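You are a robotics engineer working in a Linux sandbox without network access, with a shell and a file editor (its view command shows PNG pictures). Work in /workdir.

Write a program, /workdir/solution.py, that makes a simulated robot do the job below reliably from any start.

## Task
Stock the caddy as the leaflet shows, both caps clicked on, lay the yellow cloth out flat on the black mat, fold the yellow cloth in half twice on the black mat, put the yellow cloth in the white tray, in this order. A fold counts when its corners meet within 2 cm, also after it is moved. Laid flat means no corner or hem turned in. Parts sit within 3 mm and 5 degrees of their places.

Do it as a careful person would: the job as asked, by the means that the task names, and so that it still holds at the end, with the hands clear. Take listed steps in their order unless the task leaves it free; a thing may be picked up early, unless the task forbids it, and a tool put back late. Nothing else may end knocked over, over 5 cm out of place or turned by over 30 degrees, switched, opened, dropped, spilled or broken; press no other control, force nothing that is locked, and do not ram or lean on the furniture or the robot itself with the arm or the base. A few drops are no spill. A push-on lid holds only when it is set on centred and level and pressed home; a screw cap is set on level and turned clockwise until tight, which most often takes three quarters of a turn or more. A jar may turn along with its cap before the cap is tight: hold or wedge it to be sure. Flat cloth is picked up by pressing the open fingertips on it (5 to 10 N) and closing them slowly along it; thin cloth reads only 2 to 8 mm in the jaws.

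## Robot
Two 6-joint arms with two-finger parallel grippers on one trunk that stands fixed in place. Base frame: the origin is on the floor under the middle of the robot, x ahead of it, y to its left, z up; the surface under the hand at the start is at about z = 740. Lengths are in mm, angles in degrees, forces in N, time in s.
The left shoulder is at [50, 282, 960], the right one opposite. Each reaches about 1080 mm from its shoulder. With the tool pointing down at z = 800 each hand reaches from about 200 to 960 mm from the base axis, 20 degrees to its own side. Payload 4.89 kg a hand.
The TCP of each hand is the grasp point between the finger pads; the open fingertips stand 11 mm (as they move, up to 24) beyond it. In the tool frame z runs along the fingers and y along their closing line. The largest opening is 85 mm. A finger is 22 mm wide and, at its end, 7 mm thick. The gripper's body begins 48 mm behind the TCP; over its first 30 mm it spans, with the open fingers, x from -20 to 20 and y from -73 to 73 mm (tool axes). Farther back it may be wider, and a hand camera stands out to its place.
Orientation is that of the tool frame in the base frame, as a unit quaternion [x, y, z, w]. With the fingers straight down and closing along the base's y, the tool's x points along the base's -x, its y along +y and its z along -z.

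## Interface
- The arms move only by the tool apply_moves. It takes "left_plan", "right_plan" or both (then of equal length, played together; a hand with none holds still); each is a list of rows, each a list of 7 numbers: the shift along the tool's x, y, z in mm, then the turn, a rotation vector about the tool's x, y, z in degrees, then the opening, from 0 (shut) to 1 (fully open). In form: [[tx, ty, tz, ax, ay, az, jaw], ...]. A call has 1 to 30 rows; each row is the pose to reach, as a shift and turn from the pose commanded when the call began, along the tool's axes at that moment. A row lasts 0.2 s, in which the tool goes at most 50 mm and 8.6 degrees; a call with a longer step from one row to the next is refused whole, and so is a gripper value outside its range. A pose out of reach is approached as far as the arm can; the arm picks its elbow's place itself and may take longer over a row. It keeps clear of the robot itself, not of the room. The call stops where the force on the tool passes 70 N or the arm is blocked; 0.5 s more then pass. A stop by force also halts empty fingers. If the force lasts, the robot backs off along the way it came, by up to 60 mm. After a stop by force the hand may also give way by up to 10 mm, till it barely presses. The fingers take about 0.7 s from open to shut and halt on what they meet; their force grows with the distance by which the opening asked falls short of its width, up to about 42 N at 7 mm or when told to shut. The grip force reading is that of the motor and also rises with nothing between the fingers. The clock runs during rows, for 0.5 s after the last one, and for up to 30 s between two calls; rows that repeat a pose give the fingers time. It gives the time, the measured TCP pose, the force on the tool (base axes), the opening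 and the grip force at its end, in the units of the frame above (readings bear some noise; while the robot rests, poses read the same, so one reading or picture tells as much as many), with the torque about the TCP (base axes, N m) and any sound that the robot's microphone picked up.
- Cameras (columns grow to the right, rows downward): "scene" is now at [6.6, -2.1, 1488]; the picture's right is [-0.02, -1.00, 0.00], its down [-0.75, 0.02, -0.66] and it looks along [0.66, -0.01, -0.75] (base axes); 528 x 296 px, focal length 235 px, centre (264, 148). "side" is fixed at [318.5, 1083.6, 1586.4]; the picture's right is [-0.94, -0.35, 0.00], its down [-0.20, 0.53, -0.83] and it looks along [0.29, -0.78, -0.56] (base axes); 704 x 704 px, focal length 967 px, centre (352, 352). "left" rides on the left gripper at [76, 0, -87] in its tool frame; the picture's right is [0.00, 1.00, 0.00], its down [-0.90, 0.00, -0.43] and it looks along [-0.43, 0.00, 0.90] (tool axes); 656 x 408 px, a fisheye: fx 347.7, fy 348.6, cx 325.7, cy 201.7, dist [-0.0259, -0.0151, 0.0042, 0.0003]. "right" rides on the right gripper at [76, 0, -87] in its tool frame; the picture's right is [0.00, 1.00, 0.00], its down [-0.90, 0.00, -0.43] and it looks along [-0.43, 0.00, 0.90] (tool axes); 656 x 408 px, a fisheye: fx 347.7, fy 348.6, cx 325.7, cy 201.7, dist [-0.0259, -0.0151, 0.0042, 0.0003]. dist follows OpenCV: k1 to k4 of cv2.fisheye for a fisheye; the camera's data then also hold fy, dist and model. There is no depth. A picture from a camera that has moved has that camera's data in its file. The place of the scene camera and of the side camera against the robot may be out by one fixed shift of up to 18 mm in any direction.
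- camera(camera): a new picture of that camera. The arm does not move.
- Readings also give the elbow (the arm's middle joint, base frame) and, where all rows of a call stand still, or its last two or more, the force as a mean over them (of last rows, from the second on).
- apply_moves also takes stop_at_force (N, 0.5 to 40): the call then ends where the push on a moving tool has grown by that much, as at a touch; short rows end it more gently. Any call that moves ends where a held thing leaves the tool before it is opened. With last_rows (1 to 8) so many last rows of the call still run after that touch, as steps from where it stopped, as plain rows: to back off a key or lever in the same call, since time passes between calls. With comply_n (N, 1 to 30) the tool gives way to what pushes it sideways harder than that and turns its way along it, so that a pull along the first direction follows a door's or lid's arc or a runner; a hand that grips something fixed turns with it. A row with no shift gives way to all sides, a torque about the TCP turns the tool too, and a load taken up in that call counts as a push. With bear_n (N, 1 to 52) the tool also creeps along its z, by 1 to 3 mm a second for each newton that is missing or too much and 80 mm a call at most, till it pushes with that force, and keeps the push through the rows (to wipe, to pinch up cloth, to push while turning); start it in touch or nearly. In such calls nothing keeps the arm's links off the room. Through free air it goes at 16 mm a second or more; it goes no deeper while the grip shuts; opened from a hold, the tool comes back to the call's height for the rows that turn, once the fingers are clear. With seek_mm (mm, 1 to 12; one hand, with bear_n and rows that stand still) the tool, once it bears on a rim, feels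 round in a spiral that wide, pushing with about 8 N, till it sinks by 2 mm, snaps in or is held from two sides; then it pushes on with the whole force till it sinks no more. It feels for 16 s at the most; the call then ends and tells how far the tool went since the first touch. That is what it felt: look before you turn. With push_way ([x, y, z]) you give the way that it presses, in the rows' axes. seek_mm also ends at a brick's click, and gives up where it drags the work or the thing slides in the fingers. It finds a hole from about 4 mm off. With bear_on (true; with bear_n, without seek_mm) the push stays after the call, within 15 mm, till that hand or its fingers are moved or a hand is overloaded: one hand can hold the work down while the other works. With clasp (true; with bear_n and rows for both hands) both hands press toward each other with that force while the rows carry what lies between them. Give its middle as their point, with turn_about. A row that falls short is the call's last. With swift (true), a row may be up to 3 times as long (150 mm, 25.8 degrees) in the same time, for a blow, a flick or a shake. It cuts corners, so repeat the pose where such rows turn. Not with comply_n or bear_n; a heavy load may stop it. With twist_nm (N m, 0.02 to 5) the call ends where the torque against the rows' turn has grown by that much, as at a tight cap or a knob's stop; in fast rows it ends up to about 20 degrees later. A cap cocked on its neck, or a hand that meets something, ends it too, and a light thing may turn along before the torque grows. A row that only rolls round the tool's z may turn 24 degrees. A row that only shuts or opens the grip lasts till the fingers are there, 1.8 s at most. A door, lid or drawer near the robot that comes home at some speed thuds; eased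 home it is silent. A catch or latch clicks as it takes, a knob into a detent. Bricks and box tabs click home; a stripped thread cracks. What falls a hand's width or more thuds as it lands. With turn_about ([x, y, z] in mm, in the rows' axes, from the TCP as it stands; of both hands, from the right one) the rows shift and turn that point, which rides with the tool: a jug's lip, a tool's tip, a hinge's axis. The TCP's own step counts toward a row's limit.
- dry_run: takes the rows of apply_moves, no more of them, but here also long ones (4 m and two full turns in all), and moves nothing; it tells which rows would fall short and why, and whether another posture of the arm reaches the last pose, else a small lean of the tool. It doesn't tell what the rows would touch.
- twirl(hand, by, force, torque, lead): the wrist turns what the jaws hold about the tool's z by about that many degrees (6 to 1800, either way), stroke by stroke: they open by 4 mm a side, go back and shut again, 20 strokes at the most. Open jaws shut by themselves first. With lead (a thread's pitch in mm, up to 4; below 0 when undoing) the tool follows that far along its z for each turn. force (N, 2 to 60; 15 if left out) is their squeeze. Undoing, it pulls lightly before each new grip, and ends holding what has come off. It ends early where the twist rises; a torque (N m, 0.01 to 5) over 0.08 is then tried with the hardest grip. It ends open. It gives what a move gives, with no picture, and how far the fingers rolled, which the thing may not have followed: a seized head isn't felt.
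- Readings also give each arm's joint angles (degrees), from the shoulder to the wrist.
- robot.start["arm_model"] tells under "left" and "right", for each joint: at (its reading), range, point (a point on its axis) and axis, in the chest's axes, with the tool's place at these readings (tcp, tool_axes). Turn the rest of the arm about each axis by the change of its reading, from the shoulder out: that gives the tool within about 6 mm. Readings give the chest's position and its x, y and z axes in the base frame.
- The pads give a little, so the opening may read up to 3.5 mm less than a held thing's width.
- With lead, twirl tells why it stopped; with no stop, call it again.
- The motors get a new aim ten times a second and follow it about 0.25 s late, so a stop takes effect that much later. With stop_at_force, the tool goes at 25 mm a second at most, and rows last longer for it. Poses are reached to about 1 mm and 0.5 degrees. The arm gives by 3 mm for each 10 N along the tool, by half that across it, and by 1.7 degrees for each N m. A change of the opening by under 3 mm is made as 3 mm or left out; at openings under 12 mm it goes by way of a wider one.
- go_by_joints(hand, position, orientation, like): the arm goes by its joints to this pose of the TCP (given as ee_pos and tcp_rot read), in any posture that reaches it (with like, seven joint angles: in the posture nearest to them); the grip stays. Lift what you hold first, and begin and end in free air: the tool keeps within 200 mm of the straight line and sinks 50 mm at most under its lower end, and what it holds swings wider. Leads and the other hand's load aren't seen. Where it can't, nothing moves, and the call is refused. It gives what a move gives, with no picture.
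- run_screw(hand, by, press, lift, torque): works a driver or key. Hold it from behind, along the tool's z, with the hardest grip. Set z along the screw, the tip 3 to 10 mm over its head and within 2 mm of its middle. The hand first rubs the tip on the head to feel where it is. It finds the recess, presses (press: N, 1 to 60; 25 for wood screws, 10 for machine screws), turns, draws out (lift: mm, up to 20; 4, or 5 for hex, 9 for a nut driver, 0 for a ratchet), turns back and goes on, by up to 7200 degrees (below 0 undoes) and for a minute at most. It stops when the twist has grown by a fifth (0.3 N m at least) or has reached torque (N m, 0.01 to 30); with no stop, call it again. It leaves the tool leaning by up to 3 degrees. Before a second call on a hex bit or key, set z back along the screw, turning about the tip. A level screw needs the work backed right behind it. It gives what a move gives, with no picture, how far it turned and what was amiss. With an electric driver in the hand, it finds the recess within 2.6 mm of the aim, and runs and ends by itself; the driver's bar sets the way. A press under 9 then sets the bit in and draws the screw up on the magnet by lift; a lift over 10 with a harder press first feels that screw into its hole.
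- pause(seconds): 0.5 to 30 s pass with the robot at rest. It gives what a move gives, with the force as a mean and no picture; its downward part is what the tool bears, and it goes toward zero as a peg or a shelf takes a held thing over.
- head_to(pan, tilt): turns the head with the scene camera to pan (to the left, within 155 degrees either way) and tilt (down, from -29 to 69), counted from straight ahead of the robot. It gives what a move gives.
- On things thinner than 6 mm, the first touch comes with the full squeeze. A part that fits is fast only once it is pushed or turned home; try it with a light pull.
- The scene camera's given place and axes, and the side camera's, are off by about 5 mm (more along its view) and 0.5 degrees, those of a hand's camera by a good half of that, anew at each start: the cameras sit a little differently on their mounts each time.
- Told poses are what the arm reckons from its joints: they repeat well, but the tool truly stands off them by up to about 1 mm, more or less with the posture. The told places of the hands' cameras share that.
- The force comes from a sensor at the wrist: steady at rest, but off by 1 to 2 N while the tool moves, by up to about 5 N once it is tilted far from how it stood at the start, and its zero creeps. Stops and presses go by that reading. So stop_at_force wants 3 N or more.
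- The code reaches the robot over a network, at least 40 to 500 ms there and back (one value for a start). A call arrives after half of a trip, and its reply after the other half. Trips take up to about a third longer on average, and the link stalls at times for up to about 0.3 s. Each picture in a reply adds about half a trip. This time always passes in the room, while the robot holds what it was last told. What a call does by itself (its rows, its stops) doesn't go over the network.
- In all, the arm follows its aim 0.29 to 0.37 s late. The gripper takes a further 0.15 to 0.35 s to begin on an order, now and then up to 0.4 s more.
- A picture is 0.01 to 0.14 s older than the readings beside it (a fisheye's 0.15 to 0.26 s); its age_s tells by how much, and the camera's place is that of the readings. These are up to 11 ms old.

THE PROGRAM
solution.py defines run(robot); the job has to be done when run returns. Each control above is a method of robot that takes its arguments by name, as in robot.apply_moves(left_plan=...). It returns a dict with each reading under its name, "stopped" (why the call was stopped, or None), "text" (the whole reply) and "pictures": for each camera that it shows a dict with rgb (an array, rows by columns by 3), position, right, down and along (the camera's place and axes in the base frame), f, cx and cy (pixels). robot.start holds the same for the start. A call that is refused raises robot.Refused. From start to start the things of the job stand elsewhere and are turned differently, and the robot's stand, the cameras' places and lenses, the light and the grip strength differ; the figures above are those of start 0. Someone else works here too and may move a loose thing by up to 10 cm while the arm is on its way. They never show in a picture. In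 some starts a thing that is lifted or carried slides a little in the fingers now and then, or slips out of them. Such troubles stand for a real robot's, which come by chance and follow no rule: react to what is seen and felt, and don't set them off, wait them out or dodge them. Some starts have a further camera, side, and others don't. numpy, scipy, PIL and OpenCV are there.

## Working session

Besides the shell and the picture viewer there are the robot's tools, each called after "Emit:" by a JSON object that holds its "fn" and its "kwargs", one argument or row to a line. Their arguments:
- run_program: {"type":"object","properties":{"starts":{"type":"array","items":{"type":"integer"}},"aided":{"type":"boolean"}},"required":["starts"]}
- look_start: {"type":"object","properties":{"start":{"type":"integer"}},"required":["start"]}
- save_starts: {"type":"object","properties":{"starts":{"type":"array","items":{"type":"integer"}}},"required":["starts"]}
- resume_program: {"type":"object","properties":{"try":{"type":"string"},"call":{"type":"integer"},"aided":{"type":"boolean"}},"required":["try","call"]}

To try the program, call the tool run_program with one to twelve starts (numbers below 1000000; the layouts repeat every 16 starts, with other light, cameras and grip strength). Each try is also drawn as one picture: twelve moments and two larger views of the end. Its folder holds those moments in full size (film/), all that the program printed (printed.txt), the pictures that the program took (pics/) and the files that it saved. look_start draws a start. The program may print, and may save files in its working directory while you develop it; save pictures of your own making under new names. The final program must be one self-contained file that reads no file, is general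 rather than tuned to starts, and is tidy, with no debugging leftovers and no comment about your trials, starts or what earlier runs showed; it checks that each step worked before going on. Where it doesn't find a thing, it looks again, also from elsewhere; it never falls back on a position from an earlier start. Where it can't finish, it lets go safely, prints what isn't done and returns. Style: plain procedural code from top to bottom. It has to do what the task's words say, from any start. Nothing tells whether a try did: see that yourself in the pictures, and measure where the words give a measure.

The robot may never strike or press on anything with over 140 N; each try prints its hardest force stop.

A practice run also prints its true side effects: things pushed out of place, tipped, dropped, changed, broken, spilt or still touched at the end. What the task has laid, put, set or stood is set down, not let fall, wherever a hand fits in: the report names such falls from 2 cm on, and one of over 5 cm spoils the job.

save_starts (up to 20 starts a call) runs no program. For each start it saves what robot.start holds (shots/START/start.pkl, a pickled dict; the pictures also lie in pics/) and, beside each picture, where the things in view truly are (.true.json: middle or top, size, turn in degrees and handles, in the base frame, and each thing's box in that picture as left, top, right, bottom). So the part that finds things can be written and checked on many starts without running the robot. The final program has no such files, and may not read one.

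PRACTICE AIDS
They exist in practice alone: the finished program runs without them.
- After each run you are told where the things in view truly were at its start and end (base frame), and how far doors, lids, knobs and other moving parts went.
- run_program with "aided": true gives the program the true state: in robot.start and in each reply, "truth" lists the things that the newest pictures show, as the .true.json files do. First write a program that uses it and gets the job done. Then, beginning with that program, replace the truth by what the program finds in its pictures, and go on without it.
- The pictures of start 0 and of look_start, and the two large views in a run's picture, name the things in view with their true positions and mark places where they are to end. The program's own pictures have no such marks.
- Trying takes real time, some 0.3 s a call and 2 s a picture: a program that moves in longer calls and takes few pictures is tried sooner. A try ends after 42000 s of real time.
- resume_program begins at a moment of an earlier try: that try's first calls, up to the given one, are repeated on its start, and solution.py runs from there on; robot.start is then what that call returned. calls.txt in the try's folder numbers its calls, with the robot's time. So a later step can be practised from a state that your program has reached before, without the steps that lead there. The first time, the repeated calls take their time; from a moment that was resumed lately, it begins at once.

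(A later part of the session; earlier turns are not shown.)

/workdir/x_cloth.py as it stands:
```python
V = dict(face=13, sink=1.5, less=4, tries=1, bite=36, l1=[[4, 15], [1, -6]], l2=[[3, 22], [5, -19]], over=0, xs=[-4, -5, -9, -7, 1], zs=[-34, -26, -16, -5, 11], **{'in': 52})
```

View /workdir/v/a.png

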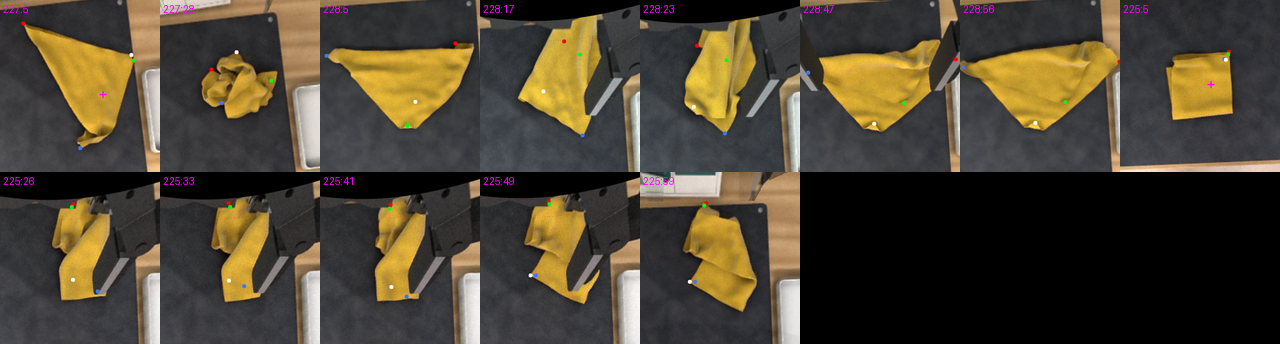

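```bash
cd /workdir; grep -h -B1 "approached" runs/110*/log.txt runs/088_start22[578]/log.txt | cut -c1-150 | head -20; grep -h "# tip" runs/088*/log.txt | awk '{gsub(/[][]/,""); if ($7<7) print int($3), int($4), int($5)}' | sort -k3 -n | head -24 | paste - - - - - - - -
```

```text
  # tip [-15.02 -64.66] 193.91 41.19 2.12
27 hover/go_through 10 t701 7s l [677.5, -89.1, 948.7] F[-1, 0, -1] w20.0 g0   left hand out of reach, approached as fa
--
  # tip [-24.53 -72.11] 199.47 40.28 2.12
34 hover/go_through 10 t721 6s l [672.0, -93.1, 947.9] F[-1, 0, -1] w20.0 g0   left hand out of reach, approached as fa
--
  # tip [-16.16 -61.64] 196.87 44.29 2.12
42 hover/go_through 10 t746 7s l [680.2, -91.7, 943.4] F[0, 1, -1] w20.0 g0   left hand out of reach, approached as fa
--
  # tip [-30.93 -48.36] 212.43 23.56 2.12
354 hover/go_through 8 t681 4s l [691.9, -88.8, 924.3] F[0, 0, 0] w19.6 g0   left hand out of reach, approached as fa
--
  # tip [-43.84 -65.45] 217.43 14.81 2.12
361 hover/go_through 7 t702 5s l [670.9, -84.8, 943.6] F[-1, 0, -1] w20.0 g0   left hand out of reach, approached as fa
--
  # tip [ -52.51 -101.38] 219.66 18.25 3.20
320 hover/go_through 7 t626 6s l [642.2, -25.5, 957.6] F[0, 1, 0] w20.4 g0   left hand out of reach, approached as fa
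--
  # tip [ -94.1  -164.58] 261.93 -20.91 2.76
571 hover/go_through 8 t1287 5s l [524.1, -35.8, 955.1] F[0, -1, 0] w20.0 g0   left hand out of reach, approached as fa
-83 36 158	-90 12 183	-27 32 199	-118 -21 210	-30 -48 212	-31 -41 215	-43 -65 217	-52 -101 219
-56 -99 220	-24 -118 221	-20 -116 223	-89 53 224	3 31 227	-25 -4 228	-114 75 229	-115 -38 238
-150 -70 240	-60 -105 240	-173 -105 243	-130 -34 244	-137 -20 244	-122 49 249	-85 -97 250	-106 -87 253
```

```bash
cd /workdir && ls && wc -l src/* && cat setv.sh && cat build.py
```

```text
M17.pkl
build.py
ch.py
crop.py
cs.sh
cz.py
dev.py
e.sh
ed.py
ex.py
fake.py
fs.sh
hp.py
kin.py
lg.sh
lib0.py
lst.py
m0.npy
mk.py
mont.py
oc.py
om.py
pics
pk.py
pst.py
rs.sh
runs
setv.sh
sh.sh
shots
solution.py
src
src_old1
src_old2
src_old3
src_old4
src_old5
src_old6
src_old7
start0
summ.py
sv.py
t1.py
t10.py
t11.py
t12.py
t13.py
t14.py
t15.py
t16.py
t17.py
t18.py
t19.py
t2.py
t20.py
t21.py
t22.py
t23.py
t24.py
t3.py
t4.py
t5.py
t6.py
t7.py
t8.py
t9.py
top.py
tr.py
v
x_cloth.py
x_drop.py
x_e1.py
x_e2.py
x_e3.py
x_e4.py
x_e5.py
x_edge.py
x_flip.py
x_lib.py
x_mid.py
x_p2.py
x_tmp.py
  100 src/a_head.py
   79 src/b_motion.py
  274 src/c_vision.py
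  152 src/d_parts.py
  348 src/e_caddy.py
  140 src/f_outline.py
  151 src/g_handle.py
  142 src/h_edge.py
  195 src/i_spread.py
  106 src/j_fold.py
   17 src/x_main.py
   54 src/z_debug.py
 1758 total
#!/bin/bash
L="V = dict(face=13, sink=1.5, less=4, $1)"
echo "$L" > x_cloth.py; sed -i "1s/.*/$L/" x_lib.py
import glob,sys,re
final='final' in sys.argv
fs=sorted(glob.glob('src/[a-x]_*.py'))
s=''.join(open(f).read() for f in fs)
for a in sys.argv[1:]:
    if a.endswith('.py'): s+='\n\n'+open(a).read()
if final: s=''.join(l for l in s.splitlines(True) if not re.match(r'\s*(trace|keep)\(',l))
else: s+=open('src/z_debug.py').read()
compile(s,'s','exec'); open('solution.py','w').write(s); print(len(s.splitlines()),'lines')
```

```bash
cd /workdir && cat src/a_head.py src/b_motion.py
```

```text
"""Stock the cleaning caddy, then lay the yellow cloth flat, fold it twice and put it in the tray."""
import cv2
import numpy as np
from scipy.optimize import least_squares
from scipy.spatial.transform import Rotation

TABLE = 740.0
MAT = 742.0
UP = np.array([0.0, 0.0, 1.0])
HANDS = ("left", "right")
SIDE = {"left": 1, "right": -1}
ARM_BASE = {hand: np.array([60.0, 420.0 * side]) for hand, side in SIDE.items()}
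WRIST_OFFSET = 133.0
FULL = 85.0  # widest opening of the jaws
CAMERA = np.array([76.0, 0.0, -87.0])  # place of a hand's camera in its tool frame

now = {}    # the latest readings
asked = {}  # the opening last asked of each hand, mm
mount = {}  # how each hand's camera sits off its told place: shift in mm, turn in degrees
neutral = {}  # the mat's colour in each hand's camera, which all other colours are judged against


class Stuck(Exception):
    """A step of the job can't be finished."""


# ---------------------------------------------------------------- geometry

def unit(v):
    v = np.asarray(v, float)
    return v / np.maximum(np.linalg.norm(v, axis=-1, keepdims=True), 1e-9)


def length(v):
    return np.linalg.norm(v, axis=-1)


def heading(v):
    return np.degrees(np.arctan2(v[1], v[0]))


def toward(angle):
    a = np.radians(angle)
    return np.stack([np.cos(a), np.sin(a)], -1)


def wrap(angle, period=360):
    return (angle + period / 2) % period - period / 2


def at(xy, z):
    """Points with the given plan position at height z."""
    xy = np.asarray(xy, float)[..., :2]
    return np.concatenate([xy, np.broadcast_to(z, xy.shape[:-1])[..., None]], -1)


def turn(rotvec):
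    return Rotation.from_rotvec(np.array(rotvec, float), degrees=True).as_matrix()


def rotvec(matrix):
    return Rotation.from_matrix(matrix).as_rotvec(degrees=True)


def swing(a, b):
    """The shortest turn that takes direction a to direction b."""
    axis = np.cross(a, b)
    return turn(unit(axis) * np.degrees(np.arctan2(length(axis), np.dot(a, b))))


def down(yaw, pitch=0.0):
    """Tool pointing down. Its camera looks toward yaw, and a negative pitch leans the fingers that way."""
    return turn(UP * yaw) @ turn([0, pitch, 0]) @ np.diag([-1.0, 1.0, -1.0])


def middle_yaw(hand, place):
    """The yaw at which the wrist is in the middle of its range when the tool points down at this place."""
    out = np.asarray(place)[:2] - ARM_BASE[hand]
    return heading(out) + SIDE[hand] * np.degrees(np.arcsin(min(1, WRIST_OFFSET / length(out))))


def lean_and_yaw(hand, place, axes):
    lean = swing(-UP, axes[:, 2])
    middle = middle_yaw(hand, place)
    return np.r_[rotvec(lean), middle + wrap(heading(-(lean.T @ axes)[:, 0]) - middle)]


def overreach(hand, place, pointing=-UP):
    """By how much a place of the TCP, with the fingers pointing this way, is out of reach."""
    return length(place - 265 * (pointing + UP) - at(ARM_BASE[hand], 670)) - 912


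def tip(opening):
    """How far the fingertips stand beyond the TCP."""
    return np.sqrt(57.15 ** 2 - (opening / 2 - 5.8) ** 2) - 32.8


def ramp(value, zero, one):
    return np.clip((value - zero) / (one - zero), 0, 1)


# ---------------------------------------------------------------- moving

def pose(hand, readings=now):
    return np.array(readings[hand + "_ee_pos"], float), Rotation.from_quat(readings[hand + "_tcp_rot"]).as_matrix()


def note(reply):
    now.clear()
    now.update(reply)


def fell_short(reply):
    return any("approached as far" in key for key in reply)


def as_rows(path, place, axes):
    return [[*map(float, (p - place) @ axes), *map(float, rotvec(axes.T @ a)), float(w / FULL)] for p, a, w in path]


def play(robot, paths, **options):
    """Run one path of (place, axes, opening) a hand. True if it ran to its end."""
    for first in range(0, len(next(iter(paths.values()))), 30):
        plans = {hand + "_plan": as_rows(path[first:first + 30], *(path[first - 1][:2] if first else pose(hand)))
                 for hand, path in paths.items()}
        asked.update({hand: path[:first + 30][-1][2] for hand, path in paths.items()})
        note(robot.apply_moves(**plans, **options))
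        if now["stopped"] or fell_short(now):
            return False
    return True


def go_through(robot, ways, step=45, ease=1, settle=0, **options):
    """Take each hand through its list of goals (place, axes, opening); what is None or left out stays as it is."""
    knots, openings = {}, dict(asked)
    for hand, goals in ways.items():
        state = [*pose(hand), asked[hand]]
        knots[hand] = []
        for goal in [(), *goals]:
            state = [old if new is None else new for old, new in zip(state, (*goal, None, None, None))]
            knots[hand].append(np.r_[state[0], lean_and_yaw(hand, *state[:2])])
        openings[hand] = state[2]
    spans = np.diff(list(knots.values()), axis=1)
    rows = np.maximum(length(spans[..., :3]) / step, (length(spans[..., 3:6]) + np.abs(spans[..., 6])) / 8.2).max(0)
    times = np.r_[0, np.cumsum(rows + 1e-6)]
    count = int(np.ceil(times[-1]))
    ticks = times[-1] * np.r_[np.cumsum(np.convolve(np.ones(count) / count, np.ones(ease) / ease)), np.ones(settle)]
    paths = {}
    for hand in ways:
        states = np.transpose([np.interp(ticks, times, column) for column in np.transpose(knots[hand])])
        paths[hand] = [(v[:3], turn(v[3:6]) @ down(v[6]), openings[hand]) for v in states]
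    return play(robot, paths, **options)


def go_all(robot, goals, **options):
    return go_through(robot, {hand: [goal] for hand, goal in goals.items()}, **options)


def go(robot, hand, place=None, axes=None, opening=None, **options):
    return go_all(robot, {hand: (place, axes, opening)}, **options)


def shift(robot, hand, by, **options):
    return go(robot, hand, pose(hand)[0] + by, **options)


def rise(robot, hands, z, **options):
    low = {hand: (at(pose(hand)[0], z),) for hand in hands if pose(hand)[0][2] < z - 3}
    return not low or go_all(robot, low, **options)


def jaws(robot, hands, opening):
    return play(robot, {hand: [(*pose(hand), opening)] for hand in hands})


def park(robot, hands):
    rise(robot, hands, 900)
    go_all(robot, {hand: ([430, 440 * SIDE[hand], 1000], down(0), FULL) for hand in hands})
```

```bash
cd /workdir && cat src/f_outline.py src/g_handle.py
```

```text
# ---------------------------------------------------------------- seeing the cloth

CLOTH = 290.0  # the length of its sides


def left_of(v):
    return np.stack([-v[..., 1], v[..., 0]], -1)


def area_of(outline):
    return cv2.contourArea(np.float32(outline), True)


def depth_in(outline, point):
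    """How far a point lies inside an outline; negative outside."""
    return cv2.pointPolygonTest(np.float32(outline), (float(point[0]), float(point[1])), True)


def trace_outline(views, low, high, z=MAT + 2):
    """The cloth's outline in plan, anticlockwise with a point every 2 mm, and whether all of it was in view."""
    grid = at(plan_grid(low, high, 1.5), z)
    seen = sum(shown(view, grid) for view in views)
    weights = [shown(view, grid) * unit(view["position"] - grid)[..., 2] ** 16 for view in views]
    yellow = sum(w * colour_at(view, "yellow", grid) for w, view in zip(weights, views)) / (sum(weights) + 1e-12)
    blobs = cv2.findContours(np.uint8(cv2.GaussianBlur(yellow, (0, 0), 0.7).T > 0.5), cv2.RETR_EXTERNAL, cv2.CHAIN_APPROX_NONE)[0]
    cells = max(blobs, key=cv2.contourArea)[:, 0] if blobs else None
    if cells is None or cv2.contourArea(cells) < 900:
        return None, False
    whole = (cv2.erode(np.uint8(seen > 0.5), np.ones((7, 7)))[tuple(cells.T)] == 0).sum() < 4
    points = np.mean([np.roll(grid[tuple(cells.T)][:, :2], k, 0) for k in (-1, 0, 1)], 0)
    points = points if area_of(points) > 0 else points[::-1]
    along = np.r_[0, np.cumsum(length(np.diff(points, axis=0)))]
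    return np.transpose([np.interp(np.arange(0, along[-1], 2), along, column) for column in points.T]), whole


def see_cloth(robot, mat, hand="right"):
    """The cloth's outline, from as many views as it takes to see all of it."""
    views, outline = [], None
    for x, y, pitch in ((-170, 50 * SIDE[hand], 5), (-10, 70 * SIDE[hand], 0), (50, -330, -12), (-170, -330, 5), (-60, 150, -10)):
        if hand == "right" or y > -200:
            rise(robot, [hand], 900)
            views.append(look_from(robot, hand, at(on_mat(mat, x, y), 1170), 0, pitch))
            outline, whole = trace_outline(views, mat[0][:2] - [330, 600], mat[0][:2] + [560, 450])
            if whole and len(views) > 1:
                break
    if outline is None:
        raise Stuck("the yellow cloth was not found")
    trace("outline", len(views), whole, area_of(outline) / CLOTH ** 2, in_mat(mat, outline).min(0), in_mat(mat, outline).max(0))
    keep("outline", (views, outline))
    return outline


def corners_of(outline):
    """The outline's sharp corners: their index, place, the ways of the sides before and after, and their angle."""
    before, after = np.roll(outline, 18, 0) - outline, np.roll(outline, -18, 0) - outline
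    angles = (heading(before.T) - heading(after.T)) % 360
    sharpest = angles <= np.min([np.roll(angles, k) for k in range(-12, 13)], 0)
    corners = []
    for i in np.flatnonzero(sharpest & (angles < 128)):
        sides = [outline[(i + way * np.arange(6, 31)) % len(outline)] for way in (-1, 1)]
        back, ahead = (unit(side[-8:].mean(0) - side[:8].mean(0)) for side in sides)
        corners.append(dict(index=i, place=outline[i], back=back, ahead=ahead, angle=(heading(back) - heading(ahead)) % 360))
    return corners


def stretch_of(outline, first, last):
    return outline[np.arange(first, first + (last - first) % len(outline) + 1) % len(outline)]


def quad_of(outline):
    """The corners, anticlockwise, of the four-sided figure whose sides best follow the outline."""
    corners = cv2.boxPoints(cv2.minAreaRect(np.float32(outline))).astype(float)
    corners = corners if area_of(corners) > 0 else corners[::-1]
    ends = [length(outline - corner).argmin() for corner in corners]
    lines = []
    for k in range(4):
        side = stretch_of(outline, ends[k], ends[(k + 1) % 4])
        if len(side) < 20:
            return corners
        way, point = cv2.fitLine(np.float32(side[4:-4]), cv2.DIST_HUBER, 0, 0.01, 0.01).reshape(2, 2)
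        lines.append(np.r_[left_of(way), -left_of(way) @ point])
    meets = np.cross(np.roll(lines, 1, 0), lines)
    return meets[:, :2] / meets[:, 2:] if np.abs(meets[:, 2]).min() > 0.5 else corners


def quad_toward(outline, way):
    """The outline's four corners, anticlockwise, beginning with the two that lie farthest back along a way."""
    quad = quad_of(outline)
    return np.roll(quad, -((quad + np.roll(quad, -1, 0)) @ way).argmin(), 0)


def sides_of(quad):
    return length(np.roll(quad, -1, 0) - quad)


def nearest_on(outline, point):
    return outline[length(outline - point).argmin()]


def turned_in(outline):
    """Where corners and hems fall short of the outline's four-sided figure: how far, the place, and the way outward."""
    quad, flaws = quad_of(outline), []
    for a, b in zip(quad, np.roll(quad, -1, 0)):
        flaws.append((-depth_in(outline, a), a, unit(a - quad.mean(0))))
        worst = min(np.linspace(a, b, 21)[4:-4], key=lambda point: depth_in(outline, point))
        flaws.append((-depth_in(outline, worst), worst, left_of(unit(a - b))))
    trace("flat?", area_of(outline) / CLOTH ** 2, sides_of(quad), np.array([flaw[0] for flaw in flaws[1::2]]), np.array([flaw[0] for flaw in flaws[::2]]))
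    return [flaw for flaw in flaws if flaw[0] > 10]


def on_the_mat(mat, outline):
    return outside_box(in_mat(mat, outline), *MAT_HALF).max() < -3


def lies_flat(outline):
    """Whether the whole cloth is spread out, with no corner or hem turned in."""
    return area_of(outline) > 0.96 * CLOTH ** 2 and sides_of(quad_of(outline)).min() > CLOTH - 10 and not turned_in(outline)


def lies_folded(outline, folds):
    """Whether the outline is that of the cloth folded in half so often. Layers that are askew make it too large."""
    quad = quad_of(outline)
    halves = CLOTH / 2 + 3
    surplus = np.sort(sides_of(quad)) - [halves, halves, *[CLOTH if folds == 1 else halves] * 2]
    ragged = max(abs(depth_in(quad, point)) for point in outline)
    blunt = max(-depth_in(outline, corner) for corner in quad)
    trace("folded?", folds, surplus, ragged, blunt)
    return -20 < surplus.min() and surplus.max() < 18 and ragged < 16 and blunt < 20


def still_there(view, outline, place):
    """Whether the cloth near a place still lies as the outline has it."""
    spots = plan_grid(place[:2] - 70, place[:2] + 71, 10).reshape(-1, 2)
    depths = np.array([depth_in(outline, spot) for spot in spots])
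    telling = (np.abs(depths) > 12) & (shown(view, at(spots, MAT)) > 0.9)
    agree = ((colour_at(view, "yellow", at(spots, MAT)) > 0.4) == (depths > 0))[telling]
    trace("still there", agree.mean(), len(agree))
    return agree.sum() >= 0.8 * len(agree)


# ---------------------------------------------------------------- handling the cloth

TRAY_HALF = 102.5
TRAY_RIM = 764.0
BITE = 32.0  # how much of a hem is gathered into the jaws


def tray_pattern(xy):
    out = outside_box(xy, TRAY_HALF, TRAY_HALF)
    return np.where((out > -30) & (out < 12), -np.sign(out), 0)


def tray_in(views, near):
    """The middle of the tray's rim and its axes, or None if the views don't show it near that place."""
    spot, yaw, score = match_plan(views, "white", TRAY_RIM, near - 280, near + 280, tray_pattern, 170, range(-44, 46, 2), 3)
    trace("tray", spot, yaw, score)
    return (at(spot, TRAY_RIM), turn(UP * yaw)) if score > 0.5 else None


def find_tray(robot, mat):
    for x, y in ((-70, -365), (-130, -440), (20, -300)):
        spot = on_mat(mat, x, y)
        for _ in range(2):
            rise(robot, ["right"], 900)
            tray = tray_in([look_from(robot, "right", at(spot, 1120), 0, 22)], spot)
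            if tray is None:
                break
            if length(tray[0][:2] - spot) < 50:
                return tray
            spot = tray[0][:2]
    raise Stuck("the white tray was not found")


def off_caddy(room, points):
    return outside_box(in_mat(room["caddy"], points), *CADDY_HALF)


def awkwardness(room, hand, points):
    """How far points lie out of a hand's reach, off the table or too near to what stands on it."""
    x, y = in_mat(room["mat"], points).T
    off_rim = np.abs(outside_box(in_mat(room["tray"], points), TRAY_HALF, TRAY_HALF))
    limits = [overreach(hand, at(points, 840)), -MAT_HALF[0] + 12 - x, x - np.where(y > -330, 220, 300), -480 - y,
              4 * (30 - off_rim), 4 * (60 - off_caddy(room, points))]
    return np.maximum(limits, 0).sum(0)


def fingertips(hand):
    place, axes = pose(hand)
    return place + axes[:, 2] * tip(0)


def tips_at(point, yaw, lean=(0.0, 0.0)):
    """The pose with the shut fingertips at a point and the hand leaning toward lean, whose length is in degrees."""
    axes = turn(at(left_of(np.asarray(lean, float)), 0)) @ down(yaw)
    return point - axes[:, 2] * tip(0), axes


def grip_at(room, anchor, outward, liked=50):
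    """A way to set the fingers on the cloth: the inner one at anchor, the outer one outward of it, and the yaw."""
    yaw = liked + wrap(heading(outward) + 90 - liked, 180)
    room_for_camera = [off_caddy(room, anchor + 20 * outward + side * CAMERA[0] * toward(yaw)) for side in (-1, 1)]
    return anchor, outward, yaw + 180 * (room_for_camera[0] < min(35, room_for_camera[1]))


def stance(grip, opening, z, drop):
    """The goal that has the inner fingertip over the grip's anchor at height z, and the outer one lower by drop."""
    anchor, outward, yaw = grip
    axes = tips_at(np.zeros(3), yaw, outward * np.degrees(drop / max(opening + 7, 23)))[1]
    return at(anchor, z) - axes[:, 2] * tip(opening) + axes[:, 1] * np.sign(axes[:2, 1] @ outward) * opening / 2, axes, opening


def hover(robot, grips, opening, drop):
    """Bring the fingers down to just over the cloth. True if nothing was in the way."""
    high = 900 if any(length(pose(hand)[0][:2] - grip[0]) > 90 for hand, grip in grips.items()) else 830
    rise(robot, grips, high)
    ways = {hand: [stance(grip, opening, z, drop) for z in (high - 25, high - 35, MAT + 50)] for hand, grip in grips.items()}
    if not go_through(robot, ways, settle=1):
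        return False
    go_all(robot, {hand: stance(grip, opening, MAT + 12, drop) for hand, grip in grips.items()}, step=5, stop_at_force=6)
    return all(pose(hand)[0][2] - tip(opening) < MAT + 18 for hand in grips)


def press_cloth(robot, hands, force):
    """Bear on the cloth till the fingertips have flattened it and sink no further."""
    for rows in (9, 4, 4, 4, 4):
        before = {hand: pose(hand)[0][2] for hand in hands}
        play(robot, {hand: [(*pose(hand), asked[hand])] * rows for hand in hands}, bear_n=force)
        if all(before[hand] - pose(hand)[0][2] < 0.6 and now[hand + "_force"][2] > force / 2 for hand in hands):
            break


def work_fingers(robot, grips, openings, drop):
    """Press the fingers on the cloth and take them through these openings, while the inner ones stay in their places."""
    first = openings[0]
    press_cloth(robot, grips, 7)
    levels = {hand: pose(hand)[0][2] - stance(grip, first, 0, drop)[0][2] for hand, grip in grips.items()}
    trace("levels", np.array(list(levels.values())) - MAT)
    play(robot, {hand: [stance(grip, opening, levels[hand], drop) for opening in openings] for hand, grip in grips.items()}, bear_n=7)


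def has_cloth(hand):
    return asked[hand] == 0 and now[hand + "_width"] > 0.4


def pinch(robot, outline, grips, drop=0.5):
    """Gather the cloth outward of each anchor into the jaws. True if all hands then hold it."""
    todo, opening = grips, V["bite"]
    for _ in range(2):
        if not hover(robot, todo, opening, drop):
            return False
        if todo is grips and not all(still_there(look(robot, hand), outline, grip[0]) for hand, grip in grips.items()):
            return False
        work_fingers(robot, todo, [*np.linspace(opening, 12, int(opening / 6)), 0, 0, 0, 0], drop)
        go_all(robot, {hand: (pose(hand)[0] + 12 * UP,) for hand in todo}, step=5)
        keep("shot", [look(robot, hand) for hand in todo])
        todo = {hand: (anchor - 8 * outward, outward, yaw) for hand, (anchor, outward, yaw) in todo.items() if not has_cloth(hand)}
        opening += 12
        if not todo:
            break
    return all(has_cloth(hand) for hand in grips)


def lift_off(robot, hands, z=830):
    """Raise open hands clear of the cloth. Cloth that drops off a finger stops the move, which is then taken up again."""
    for _ in range(3):
        if rise(robot, hands, z, step=20):
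            break


def through(stations):
    """The way of each hand through stations that give the goals of all."""
    return {hand: [station[hand] for station in stations] for hand in stations[0]}


def carry(robot, ways, **options):
    """Take the cloth through way points. True if the hands got there and still hold it."""
    return go_through(robot, ways, **options) and all(has_cloth(hand) for hand in ways)


def leave_cloth(robot, mat, hands):
    """Bring whatever cloth these hands hold down to the table, open them and lift them clear."""
    holding = [hand for hand in hands if has_cloth(hand)]
    if holding:
        over_table = {hand: pose(hand)[0] + mat[1][:, 0] * max(0, -195 - in_mat(mat, fingertips(hand))[0]) for hand in holding}
        go_all(robot, {hand: (at(place, min(place[2], 860)),) for hand, place in over_table.items()}, ease=2)
        go_all(robot, {hand: (at(place, min(place[2], 790)),) for hand, place in over_table.items()}, step=5, stop_at_force=5)
    if any(asked[hand] == 0 for hand in hands):
        jaws(robot, hands, 50)
    lift_off(robot, hands, 900)
```

```bash
cd /workdir && cat src/h_edge.py src/i_spread.py
```

```text
# ---------------------------------------------------------------- taking the cloth at the table's edge
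# A pinch from above would crease the hems and could miss a layer, so the jaws take all layers by their faces.

TABLE_EDGE = -MAT_HALF[0] - 10  # in the mat's frame
OVERHANG = 22.0
TILT = 35.0  # how far the hands lean toward the robot to get under it
TOW_POINT = 46.0  # how far inside its leading side the cloth is pressed when it is towed


def side_by_side(middle, yaw, lean, span=100.0):
    """Poses of both hands back to back, with their fingertips either side of a point, leaning back from yaw."""
    left = at(toward(yaw + 90), 0)
    poses = {}
    for hand, side in SIDE.items():
        axes = turn(-lean * left) @ tips_at(middle, yaw - 90 * side, max(16 - span / 10, -6) * side * left[:2])[1]
        poses[hand] = middle + span / 2 * side * left - axes[:, 2] * tip(0), axes
    return poses


def cramped(poses):
    """Whether a wrist would come too near to its own shoulder."""
    return any(length((place - 265 * axes[:, 2])[:2] - ARM_BASE[hand]) < 292 for hand, (place, axes) in poses.items())


def lane_of(mat):
    """The stretch of the table's edge, in the mat's frame, at which the cloth is taken."""
    roomy = [y for y in range(-70, 131, 5)
             if not cramped(side_by_side(at(on_mat(mat, TABLE_EDGE - OVERHANG, y), MAT), heading(mat[1][:, 0]), TILT))]
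    if not roomy:
        raise Stuck("there is no room for the hands at the table's edge")
    return roomy[0], min(roomy[-1], roomy[0] + 80)


def tow(robot, outline, tracks, opening=66.0, holder=None):
    """Press the fingertips on the cloth and slide it, all its layers as one, through each hand's places and yaws."""
    grips = {hand: (place - opening / 2 * toward(yaw + 90), toward(yaw + 90), yaw) for hand, ((place, yaw), *_) in tracks.items()}
    *_, hand = tracks
    if not (hover(robot, grips, opening, 0) and still_there(look(robot, hand), outline, grips[hand][0])):
        return False
    press_cloth(robot, grips, 6 if holder else 10)
    ways = {hand: [(at(place, pose(hand)[0][2] - V["sink"] * bool(holder)), down(yaw)) for place, yaw in track] for hand, track in tracks.items()}
    if not holder:
        return go_through(robot, ways, step=14, settle=1, bear_n=10)
    ways[holder] = [(pose(holder)[0] + at(place - tracks[hand][0][0], 0),) for place, _ in tracks[hand]]
    return go_through(robot, ways, step=14, settle=1)


def tow_to_edge(robot, room, outline, quad):
    """Turn the quad's first side toward the robot and bring it over the table's edge. True if the hands got there.

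    Limp cloth follows only where it is pressed: the open cloth at both near corners, the folded strip at both ends.
    """
    mat, (width, extent) = room["mat"], sides_of(quad)[:2]
    first = heading(quad[0] - quad[1]) - 90
    by, reach = wrap(heading(mat[1][:, 0]) - first), extent / 2 - TOW_POINT
    if width > 220:
        spots, drift = {"left": (-reach, 100, 0), "right": (-reach, -100, 0)}, 0
    elif extent > 220:
        spots, drift = {"left": (-reach, 0, 0), "right": (reach, 0, 180)}, -by
    else:
        spots, drift = {"right": (-reach, 0, 0)}, by
    x, y = in_mat(mat, quad.mean(0))
    back, aside = x - (TABLE_EDGE - OVERHANG - V["over"] * (width < 220 < extent) + extent / 2), np.clip(y + drift, *room["lane"]) - y
    course = [(on_mat(mat, x - back * t ** 2, y + aside * t * (2 - t)), first + by * t) for t in np.linspace(0, 1, 10)]
    return tow(robot, outline, {hand: [(middle + ahead * toward(yaw) + left * toward(yaw + 90), yaw + twist) for middle, yaw in course]
                                for hand, (ahead, left, twist) in spots.items()})


def take_by_faces(robot, mat, poses, thick=False, outline=None):
    """Get a finger of each hand under the overhang, raise it and shut the jaws on it. True if all hands then hold it.

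    The poses have the shut fingertips at the table's edge.
    """
    def lower_tips_at(x, z, opening=80.0, wider=0):
        return {hand: (place + mat[1] @ [x, wider * SIDE[hand], z] + axes @ [0, np.sign(axes[2, 1]) * opening / 2, tip(0) - tip(opening)], axes, opening)
                for hand, (place, axes) in poses.items()}

    def creep(*spots):
        return go_through(robot, through([lower_tips_at(*spot) for spot in spots]), step=5, stop_at_force=6)

    rise(robot, poses, 900)
    if not go_through(robot, through([lower_tips_at(60, 110, wider=40), lower_tips_at(-32, 25)])):
        return False
    if outline is not None and not still_there(look(robot, "right"), outline, poses["right"][0]):
        return False
    if not creep((-28, -20)):
        return False
    creep((-26, -34), (V["xs"][0], -34))
    keep("shot", [look(robot, hand) for hand in list(poses)[-1:]])
    # The upper fingertips keep close over the cloth, so that its corners can't flop over as they are raised.
    top, clear = (8, 20) if thick else (4, 7)
    spots = [(np.interp(z, V["zs"], V["xs"]), z, np.clip((clear - z) / np.sin(np.radians(TILT)), 12, 80))
             for z in np.linspace(-34, top, 17)]
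    if not play(robot, through([lower_tips_at(*spot) for spot in spots]), stop_at_force=8):
        jaws(robot, poses, 50)
        creep((-32, 25))
        return False
    play(robot, through([lower_tips_at(*spots[-1][:2], opening) for opening in [*np.arange(spots[-1][2] - 7, 12, -7), 0, 0, 0, 0, 0]]))
    keep("shot", [look(robot, hand) for hand in list(poses)[-1:]])
    return all(has_cloth(hand) for hand in poses)


def take_side(robot, mat, outline):
    """Take the side that overhangs the table's edge with both hands, next to its corners."""
    x, y = in_mat(mat, outline).T
    right, left = np.sort(y[np.abs(x - TABLE_EDGE - 5) < 5])[[0, -1]]
    folded = left - right < 220
    inset, span = (21, 100) if folded else (13, left - right - 26)
    poses = side_by_side(at(on_mat(mat, TABLE_EDGE, left - inset - span / 2), MAT), heading(mat[1][:, 0]), TILT, span)
    return take_by_faces(robot, mat, poses, folded, outline)


def side_to_take(mat, outline):
    """The cloth's corners, beginning with the side to take: the near one, or the left one if a fresh fold lies near."""
    quad = quad_toward(outline, mat[1][:2, 0])
    width, extent = sides_of(quad)[:2]
    fresh_fold = extent < 220 and (width > 220 or in_mat(mat, quad[0])[0] > TABLE_EDGE + 60)
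    return np.roll(quad, 1, 0) if fresh_fold else quad


def take_at_edge(robot, room, outline):
    """Bring a side of the cloth over the table's edge and take it. Gives where the cloth's corners lay, or None."""
    mat = room["mat"]
    quad = side_to_take(mat, outline)
    width, extent = sides_of(quad).reshape(2, 2).mean(0)
    for _ in range(5):
        # An overhang droops and a creased hem stands up, so the corners of that side are reckoned from the other two.
        quad[:2] = quad[:1:-1] + (extent if extent < 220 else CLOTH + 5) * unit(quad[:2].sum(0) - quad[2:].sum(0))
        overhang = TABLE_EDGE - in_mat(mat, quad[:2])[:, 0]
        trace("edge", overhang, in_mat(mat, quad[:2].mean(0))[1], room["lane"])
        if overhang.min() < OVERHANG - 9 or overhang.max() > OVERHANG + 12:
            if not tow_to_edge(robot, room, outline, quad):
                break
        elif take_side(robot, mat, outline):
            return quad
        outline = stand_back(robot, mat)
        quad = quad_toward(outline, mat[1][:2, 0])
        if abs(sides_of(quad)[2] - width) > 20:
            break
    return None


# ---------------------------------------------------------------- laying the cloth out

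HANG = 320.0  # the height over the mat at which the cloth hangs clear of it
SLACK = 16.0
BACK_TO_BACK = (-90, 90)  # the yaws of the hands with their cameras outward


def inward_at(outline, point):
    inward = unit(outline[length(outline - point) < 70].mean(0) - point)
    return inward if depth_in(outline, point + 40 * inward) > 8 else unit(outline.mean(0) - point)


def middle_of_hem(outline, tries):
    """A point well away from the corners, on a side that leads to a square one. It is another side at each try."""
    corners = sorted(corners_of(outline), key=lambda corner: abs(corner["angle"] - 90))
    start, way = corners[(tries - 1) // 4 % len(corners)]["index"] if corners else 0, (-1) ** tries
    steps = [(corner["index"] - start) * way % len(outline) for corner in corners]
    return outline[(start + way * min([130] + [step for step in steps if step > 40]) // 2) % len(outline)]


def take_anywhere(robot, room, outline, tries):
    """Take the top layer with the right hand, clear of the corners, which a pinch would crease for good."""
    inward = np.array([inward_at(outline, point) for point in outline])
    awkward = awkwardness(room, "right", outline + 18 * inward)
    wanted = middle_of_hem(outline, tries) if tries else outline[(length(outline - outline.mean(0)) - 3 * awkward).argmax()]
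    best = (length(outline - wanted) + 10 * awkward).argmin()
    trace("anywhere", in_mat(room["mat"], outline[best]), awkward[best])
    grips = {"right": grip_at(room, outline[best] + (V["in"] if tries else 64) * inward[best], -inward[best])}
    if awkward[best] > 25 or not (hover(robot, grips, 48, 0) and still_there(look(robot, "right"), outline, outline[best])):
        return False
    jaws(robot, grips, 0)
    shift(robot, "right", 12 * UP, step=5)
    keep("shot", [look(robot, "right")])
    if not has_cloth("right"):
        jaws(robot, grips, 48)
    return has_cloth("right") or pinch(robot, outline, grips, 0)


def tip_near(outline, point):
    """The outline's tip near a point, the way inward from it, and how far it strays from a plain square corner."""
    near = [corner["place"] for corner in corners_of(outline) if length(corner["place"] - point) < 30]
    point = min(near or [point], key=lambda place: length(place - point))
    around = outline[length(outline - point) < 40] - point
    inward = unit(around.mean(0))
    return point, inward, np.abs(np.abs(around @ left_of(inward)) - around @ inward - 3).max() / np.sqrt(2)


def take_trailing(robot, room, hand, holder, merit_of, leeway, yaw=90):
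    """Tow the corner that trails behind the holder over the table's edge and take it there. True if the hand then holds it."""
    mat, held, ahead = room["mat"], fingertips(holder)[:2], room["mat"][1][:2, 0]
    go(robot, hand, opening=FULL, settle=1)
    view = look_from(robot, hand, at(on_mat(mat, -120, room["lane"][0] + 30 + 30 * SIDE[hand]), 1100), 0, 15)
    outline, _ = trace_outline([view], mat[0][:2] - [300, 330], mat[0][:2] + [200, 300])
    keep("outline", ([view], outline))
    if outline is None:
        return False
    point, inward, flaw = tip_near(outline, outline[merit_of(in_mat(mat, outline)[:, 0], length(outline - held)).argmax()])
    first, by, y = heading(inward), wrap(heading(ahead) - heading(inward)), in_mat(mat, point)[1]
    trace("tip", in_mat(mat, point), length(point - held), by, flaw)
    if flaw > leeway or abs(by) > 70 or length(point - held) < 165 or awkwardness(room, hand, point + 40 * inward) > 8:
        return False
    edge = on_mat(mat, TABLE_EDGE, np.clip(y, *room["lane"]))
    track = list(zip(np.linspace(point + 40 * inward, edge + (40 - OVERHANG) * ahead, 4), np.linspace(first, first + by, 4)))
    return (tow(robot, outline, {hand: track}, 20, holder)
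            and take_by_faces(robot, mat, {hand: tips_at(at(edge, MAT), heading(ahead) + yaw, -TILT * ahead)}, True))


def lay_train(robot, room, yaw):
    """Let the cloth hang from the right hand and drag it across the mat, so that it trails out toward the robot."""
    mat, y = room["mat"], room["lane"][0]
    near, far = on_mat(mat, -235, y + 110), on_mat(mat, min(235, 870 - mat[0][0]), y - 60)
    lean = -45 * unit(far - ARM_BASE["right"])
    lift = [(at(pose("right")[0], 930) + at(lean, 0),), tips_at(at(on_mat(mat, 60, -120), MAT + 390), yaw, lean),
            tips_at(at(near, MAT + 390), yaw)]
    drag = [tips_at(at((far + near) / 2, MAT + 140), yaw), tips_at(at(far, MAT + 45), 90, lean / 4)]
    return carry(robot, {"right": lift}, step=35, ease=5, settle=2) and carry(robot, {"right": drag}, ease=2)


def take_first_corner(robot, room, leeway):
    for yaw in (30, 120, -30, 160):
        if not lay_train(robot, room, yaw):
            break
        if take_trailing(robot, room, "left", "right", lambda x, apart: apart, leeway):
            return True
        leave_cloth(robot, room["mat"], ["left"])
        park(robot, ["left"])
    return False


def between_hands(place, span, yaws, x, z, lean=0.0, toe=0.0):
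    """Poses of both hands, side by side ahead of a place on the mat, toed in and leaning back."""
    ahead = heading(place[1][:, 0])
    return {hand: tips_at(at(on_mat(place, x, side * span / 2), MAT + z), ahead - side * toe + yaw, -lean * toward(ahead - side * toe))
            for (hand, side), yaw in zip(SIDE.items(), yaws)}


def span_now():
    return length(fingertips("left") - fingertips("right"))


def carry_between(robot, place, span, yaws, stations, **options):
    return carry(robot, through([between_hands(place, span, yaws, *station) for station in stations]), **options)


def hang_between(robot, place, yaws):
    """Lift the cloth by both hands, a little slack, and swing it round till it hangs across a place on the mat."""
    left, right = fingertips("left"), fingertips("right")
    first, last = heading(left - right), heading(place[1][:, 1])
    ways = {hand: [] for hand in HANDS}
    for share, z in ((0, 70), (0.25, 180), (0.5, 250), (0.75, 300), (1, HANG)):
        middle = (1 - share) * (left + right)[:2] / 2 + share * place[0][:2]
        across = toward(first + share * wrap(last - first)) * (span_now() / 2 - SLACK / 2 * ramp(share, -0.1, 0.25))
        for hand, yaw in zip(HANDS, yaws):
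            yaw = (1 - share) * lean_and_yaw(hand, *pose(hand))[3] + share * (last - 90 + yaw)
            ways[hand].append(tips_at(at(middle + SIDE[hand] * across, MAT + z), yaw))
    return carry(robot, ways, step=35, ease=4)


def draw_out(robot, place, yaws):
    """Lift the cloth and part the hands till it is taut. True if they then still hold it."""
    if not hang_between(robot, place, yaws):
        return False
    carry_between(robot, place, 380, yaws, [(0, HANG)], step=3, stop_at_force=3)
    trace("span", span_now())
    return all(has_cloth(hand) for hand in HANDS)


def lay_down(robot, place, span, yaws, toe):
    """Lay the cloth that hangs by two corners down toward the robot, and slip the fingers out from under them."""
    far = CLOTH / 2
    stations = [(far + 60, 310, 20, toe / 2), (far + 60, 290, 20, toe / 2), (90 - far, 45, 25, toe), (15 - far, 12, TILT, toe)]
    if carry_between(robot, place, span, yaws, stations, ease=3):
        keep("shot", [look(robot, hand) for hand in HANDS])
        jaws(robot, HANDS, 22)
        go_through(robot, {hand: [(pose(hand)[0] - at(back * unit(pose(hand)[1][:2, 2]), -up),) for back, up in ((24, 3), (30, 25))]
                           for hand in HANDS}, step=8)


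def take_next_corner(robot, room, hand, holder, yaws, x, askew, leeway):
    """Drag the cloth away from the robot by both hands; then one of them lets go and takes the corner that trails."""
    mat = room["mat"]
    course = at(on_mat(mat, x, room["lane"][0] + 20), MAT), turn(askew * UP) @ mat[1]
    drag = [(-190, 310), (-190, 255), (-60, 90), (115, 60, -askew / 2)]
    if not (draw_out(robot, room["middle"], yaws) and carry_between(robot, course, 0.93 * span_now(), yaws, drag, ease=3)):
        return False
    leave_cloth(robot, mat, [hand])
    return take_trailing(robot, room, hand, holder, lambda x, apart: -x - np.maximum(apart - CLOTH, 0), leeway, -90 * SIDE[hand])


def open_out(robot, room, leeway):
    """From the right hand's hold on any part of the cloth, get hold of two corners and lay it down by them.

    What trails farthest behind one hand is a corner. What then trails behind both is a neighbour of that corner.
    The first corner may be twisted, so the left hand changes over to the second one's other neighbour.
    """
    if (take_first_corner(robot, room, leeway)
            and take_next_corner(robot, room, "right", "left", (0, 0), -45, 0, leeway)
            and take_next_corner(robot, room, "left", "right", (0, 90), -5, -25, leeway)
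            and draw_out(robot, room["middle"], (-90, -90)) and span_now() < CLOTH):
        lay_down(robot, room["middle"], span_now() - V["less"], (-90, -90), 45)


def near_hem_is_open(mat, outline):
    quad = quad_toward(outline, mat[1][:2, 0])
    hem = np.linspace(*quad[:2], 20)
    return area_of(outline) > 0.8 * CLOTH ** 2 and sides_of(quad).min() > CLOTH - 25 and min(depth_in(outline, point) for point in hem) > -10


def spread_cloth(robot, room, outline):
    """Work on the cloth till it lies flat on the mat. Gives its outline."""
    relaid = False
    while not (lies_flat(outline) and on_the_mat(room["mat"], outline)):
        relaid = not relaid and near_hem_is_open(room["mat"], outline)
        if relaid:
            trace("DO hem")
            if take_at_edge(robot, room, outline) is not None and hang_between(robot, room["middle"], BACK_TO_BACK):
                lay_down(robot, room["middle"], span_now() + SLACK, BACK_TO_BACK, 0)
        elif room["tries"] < 20:
            trace("DO open")
            if take_anywhere(robot, room, outline, room["tries"]):
                open_out(robot, room, 7 + room["tries"])
            room["tries"] += 1
        else:
            raise Stuck("the cloth could not be laid out flat")
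        outline = stand_back(robot, room["mat"])
    return outline


def stand_back(robot, mat):
    """Let go of the cloth and see how it lies."""
    leave_cloth(robot, mat, HANDS)
    park(robot, ["left"])
    return see_cloth(robot, mat)
```

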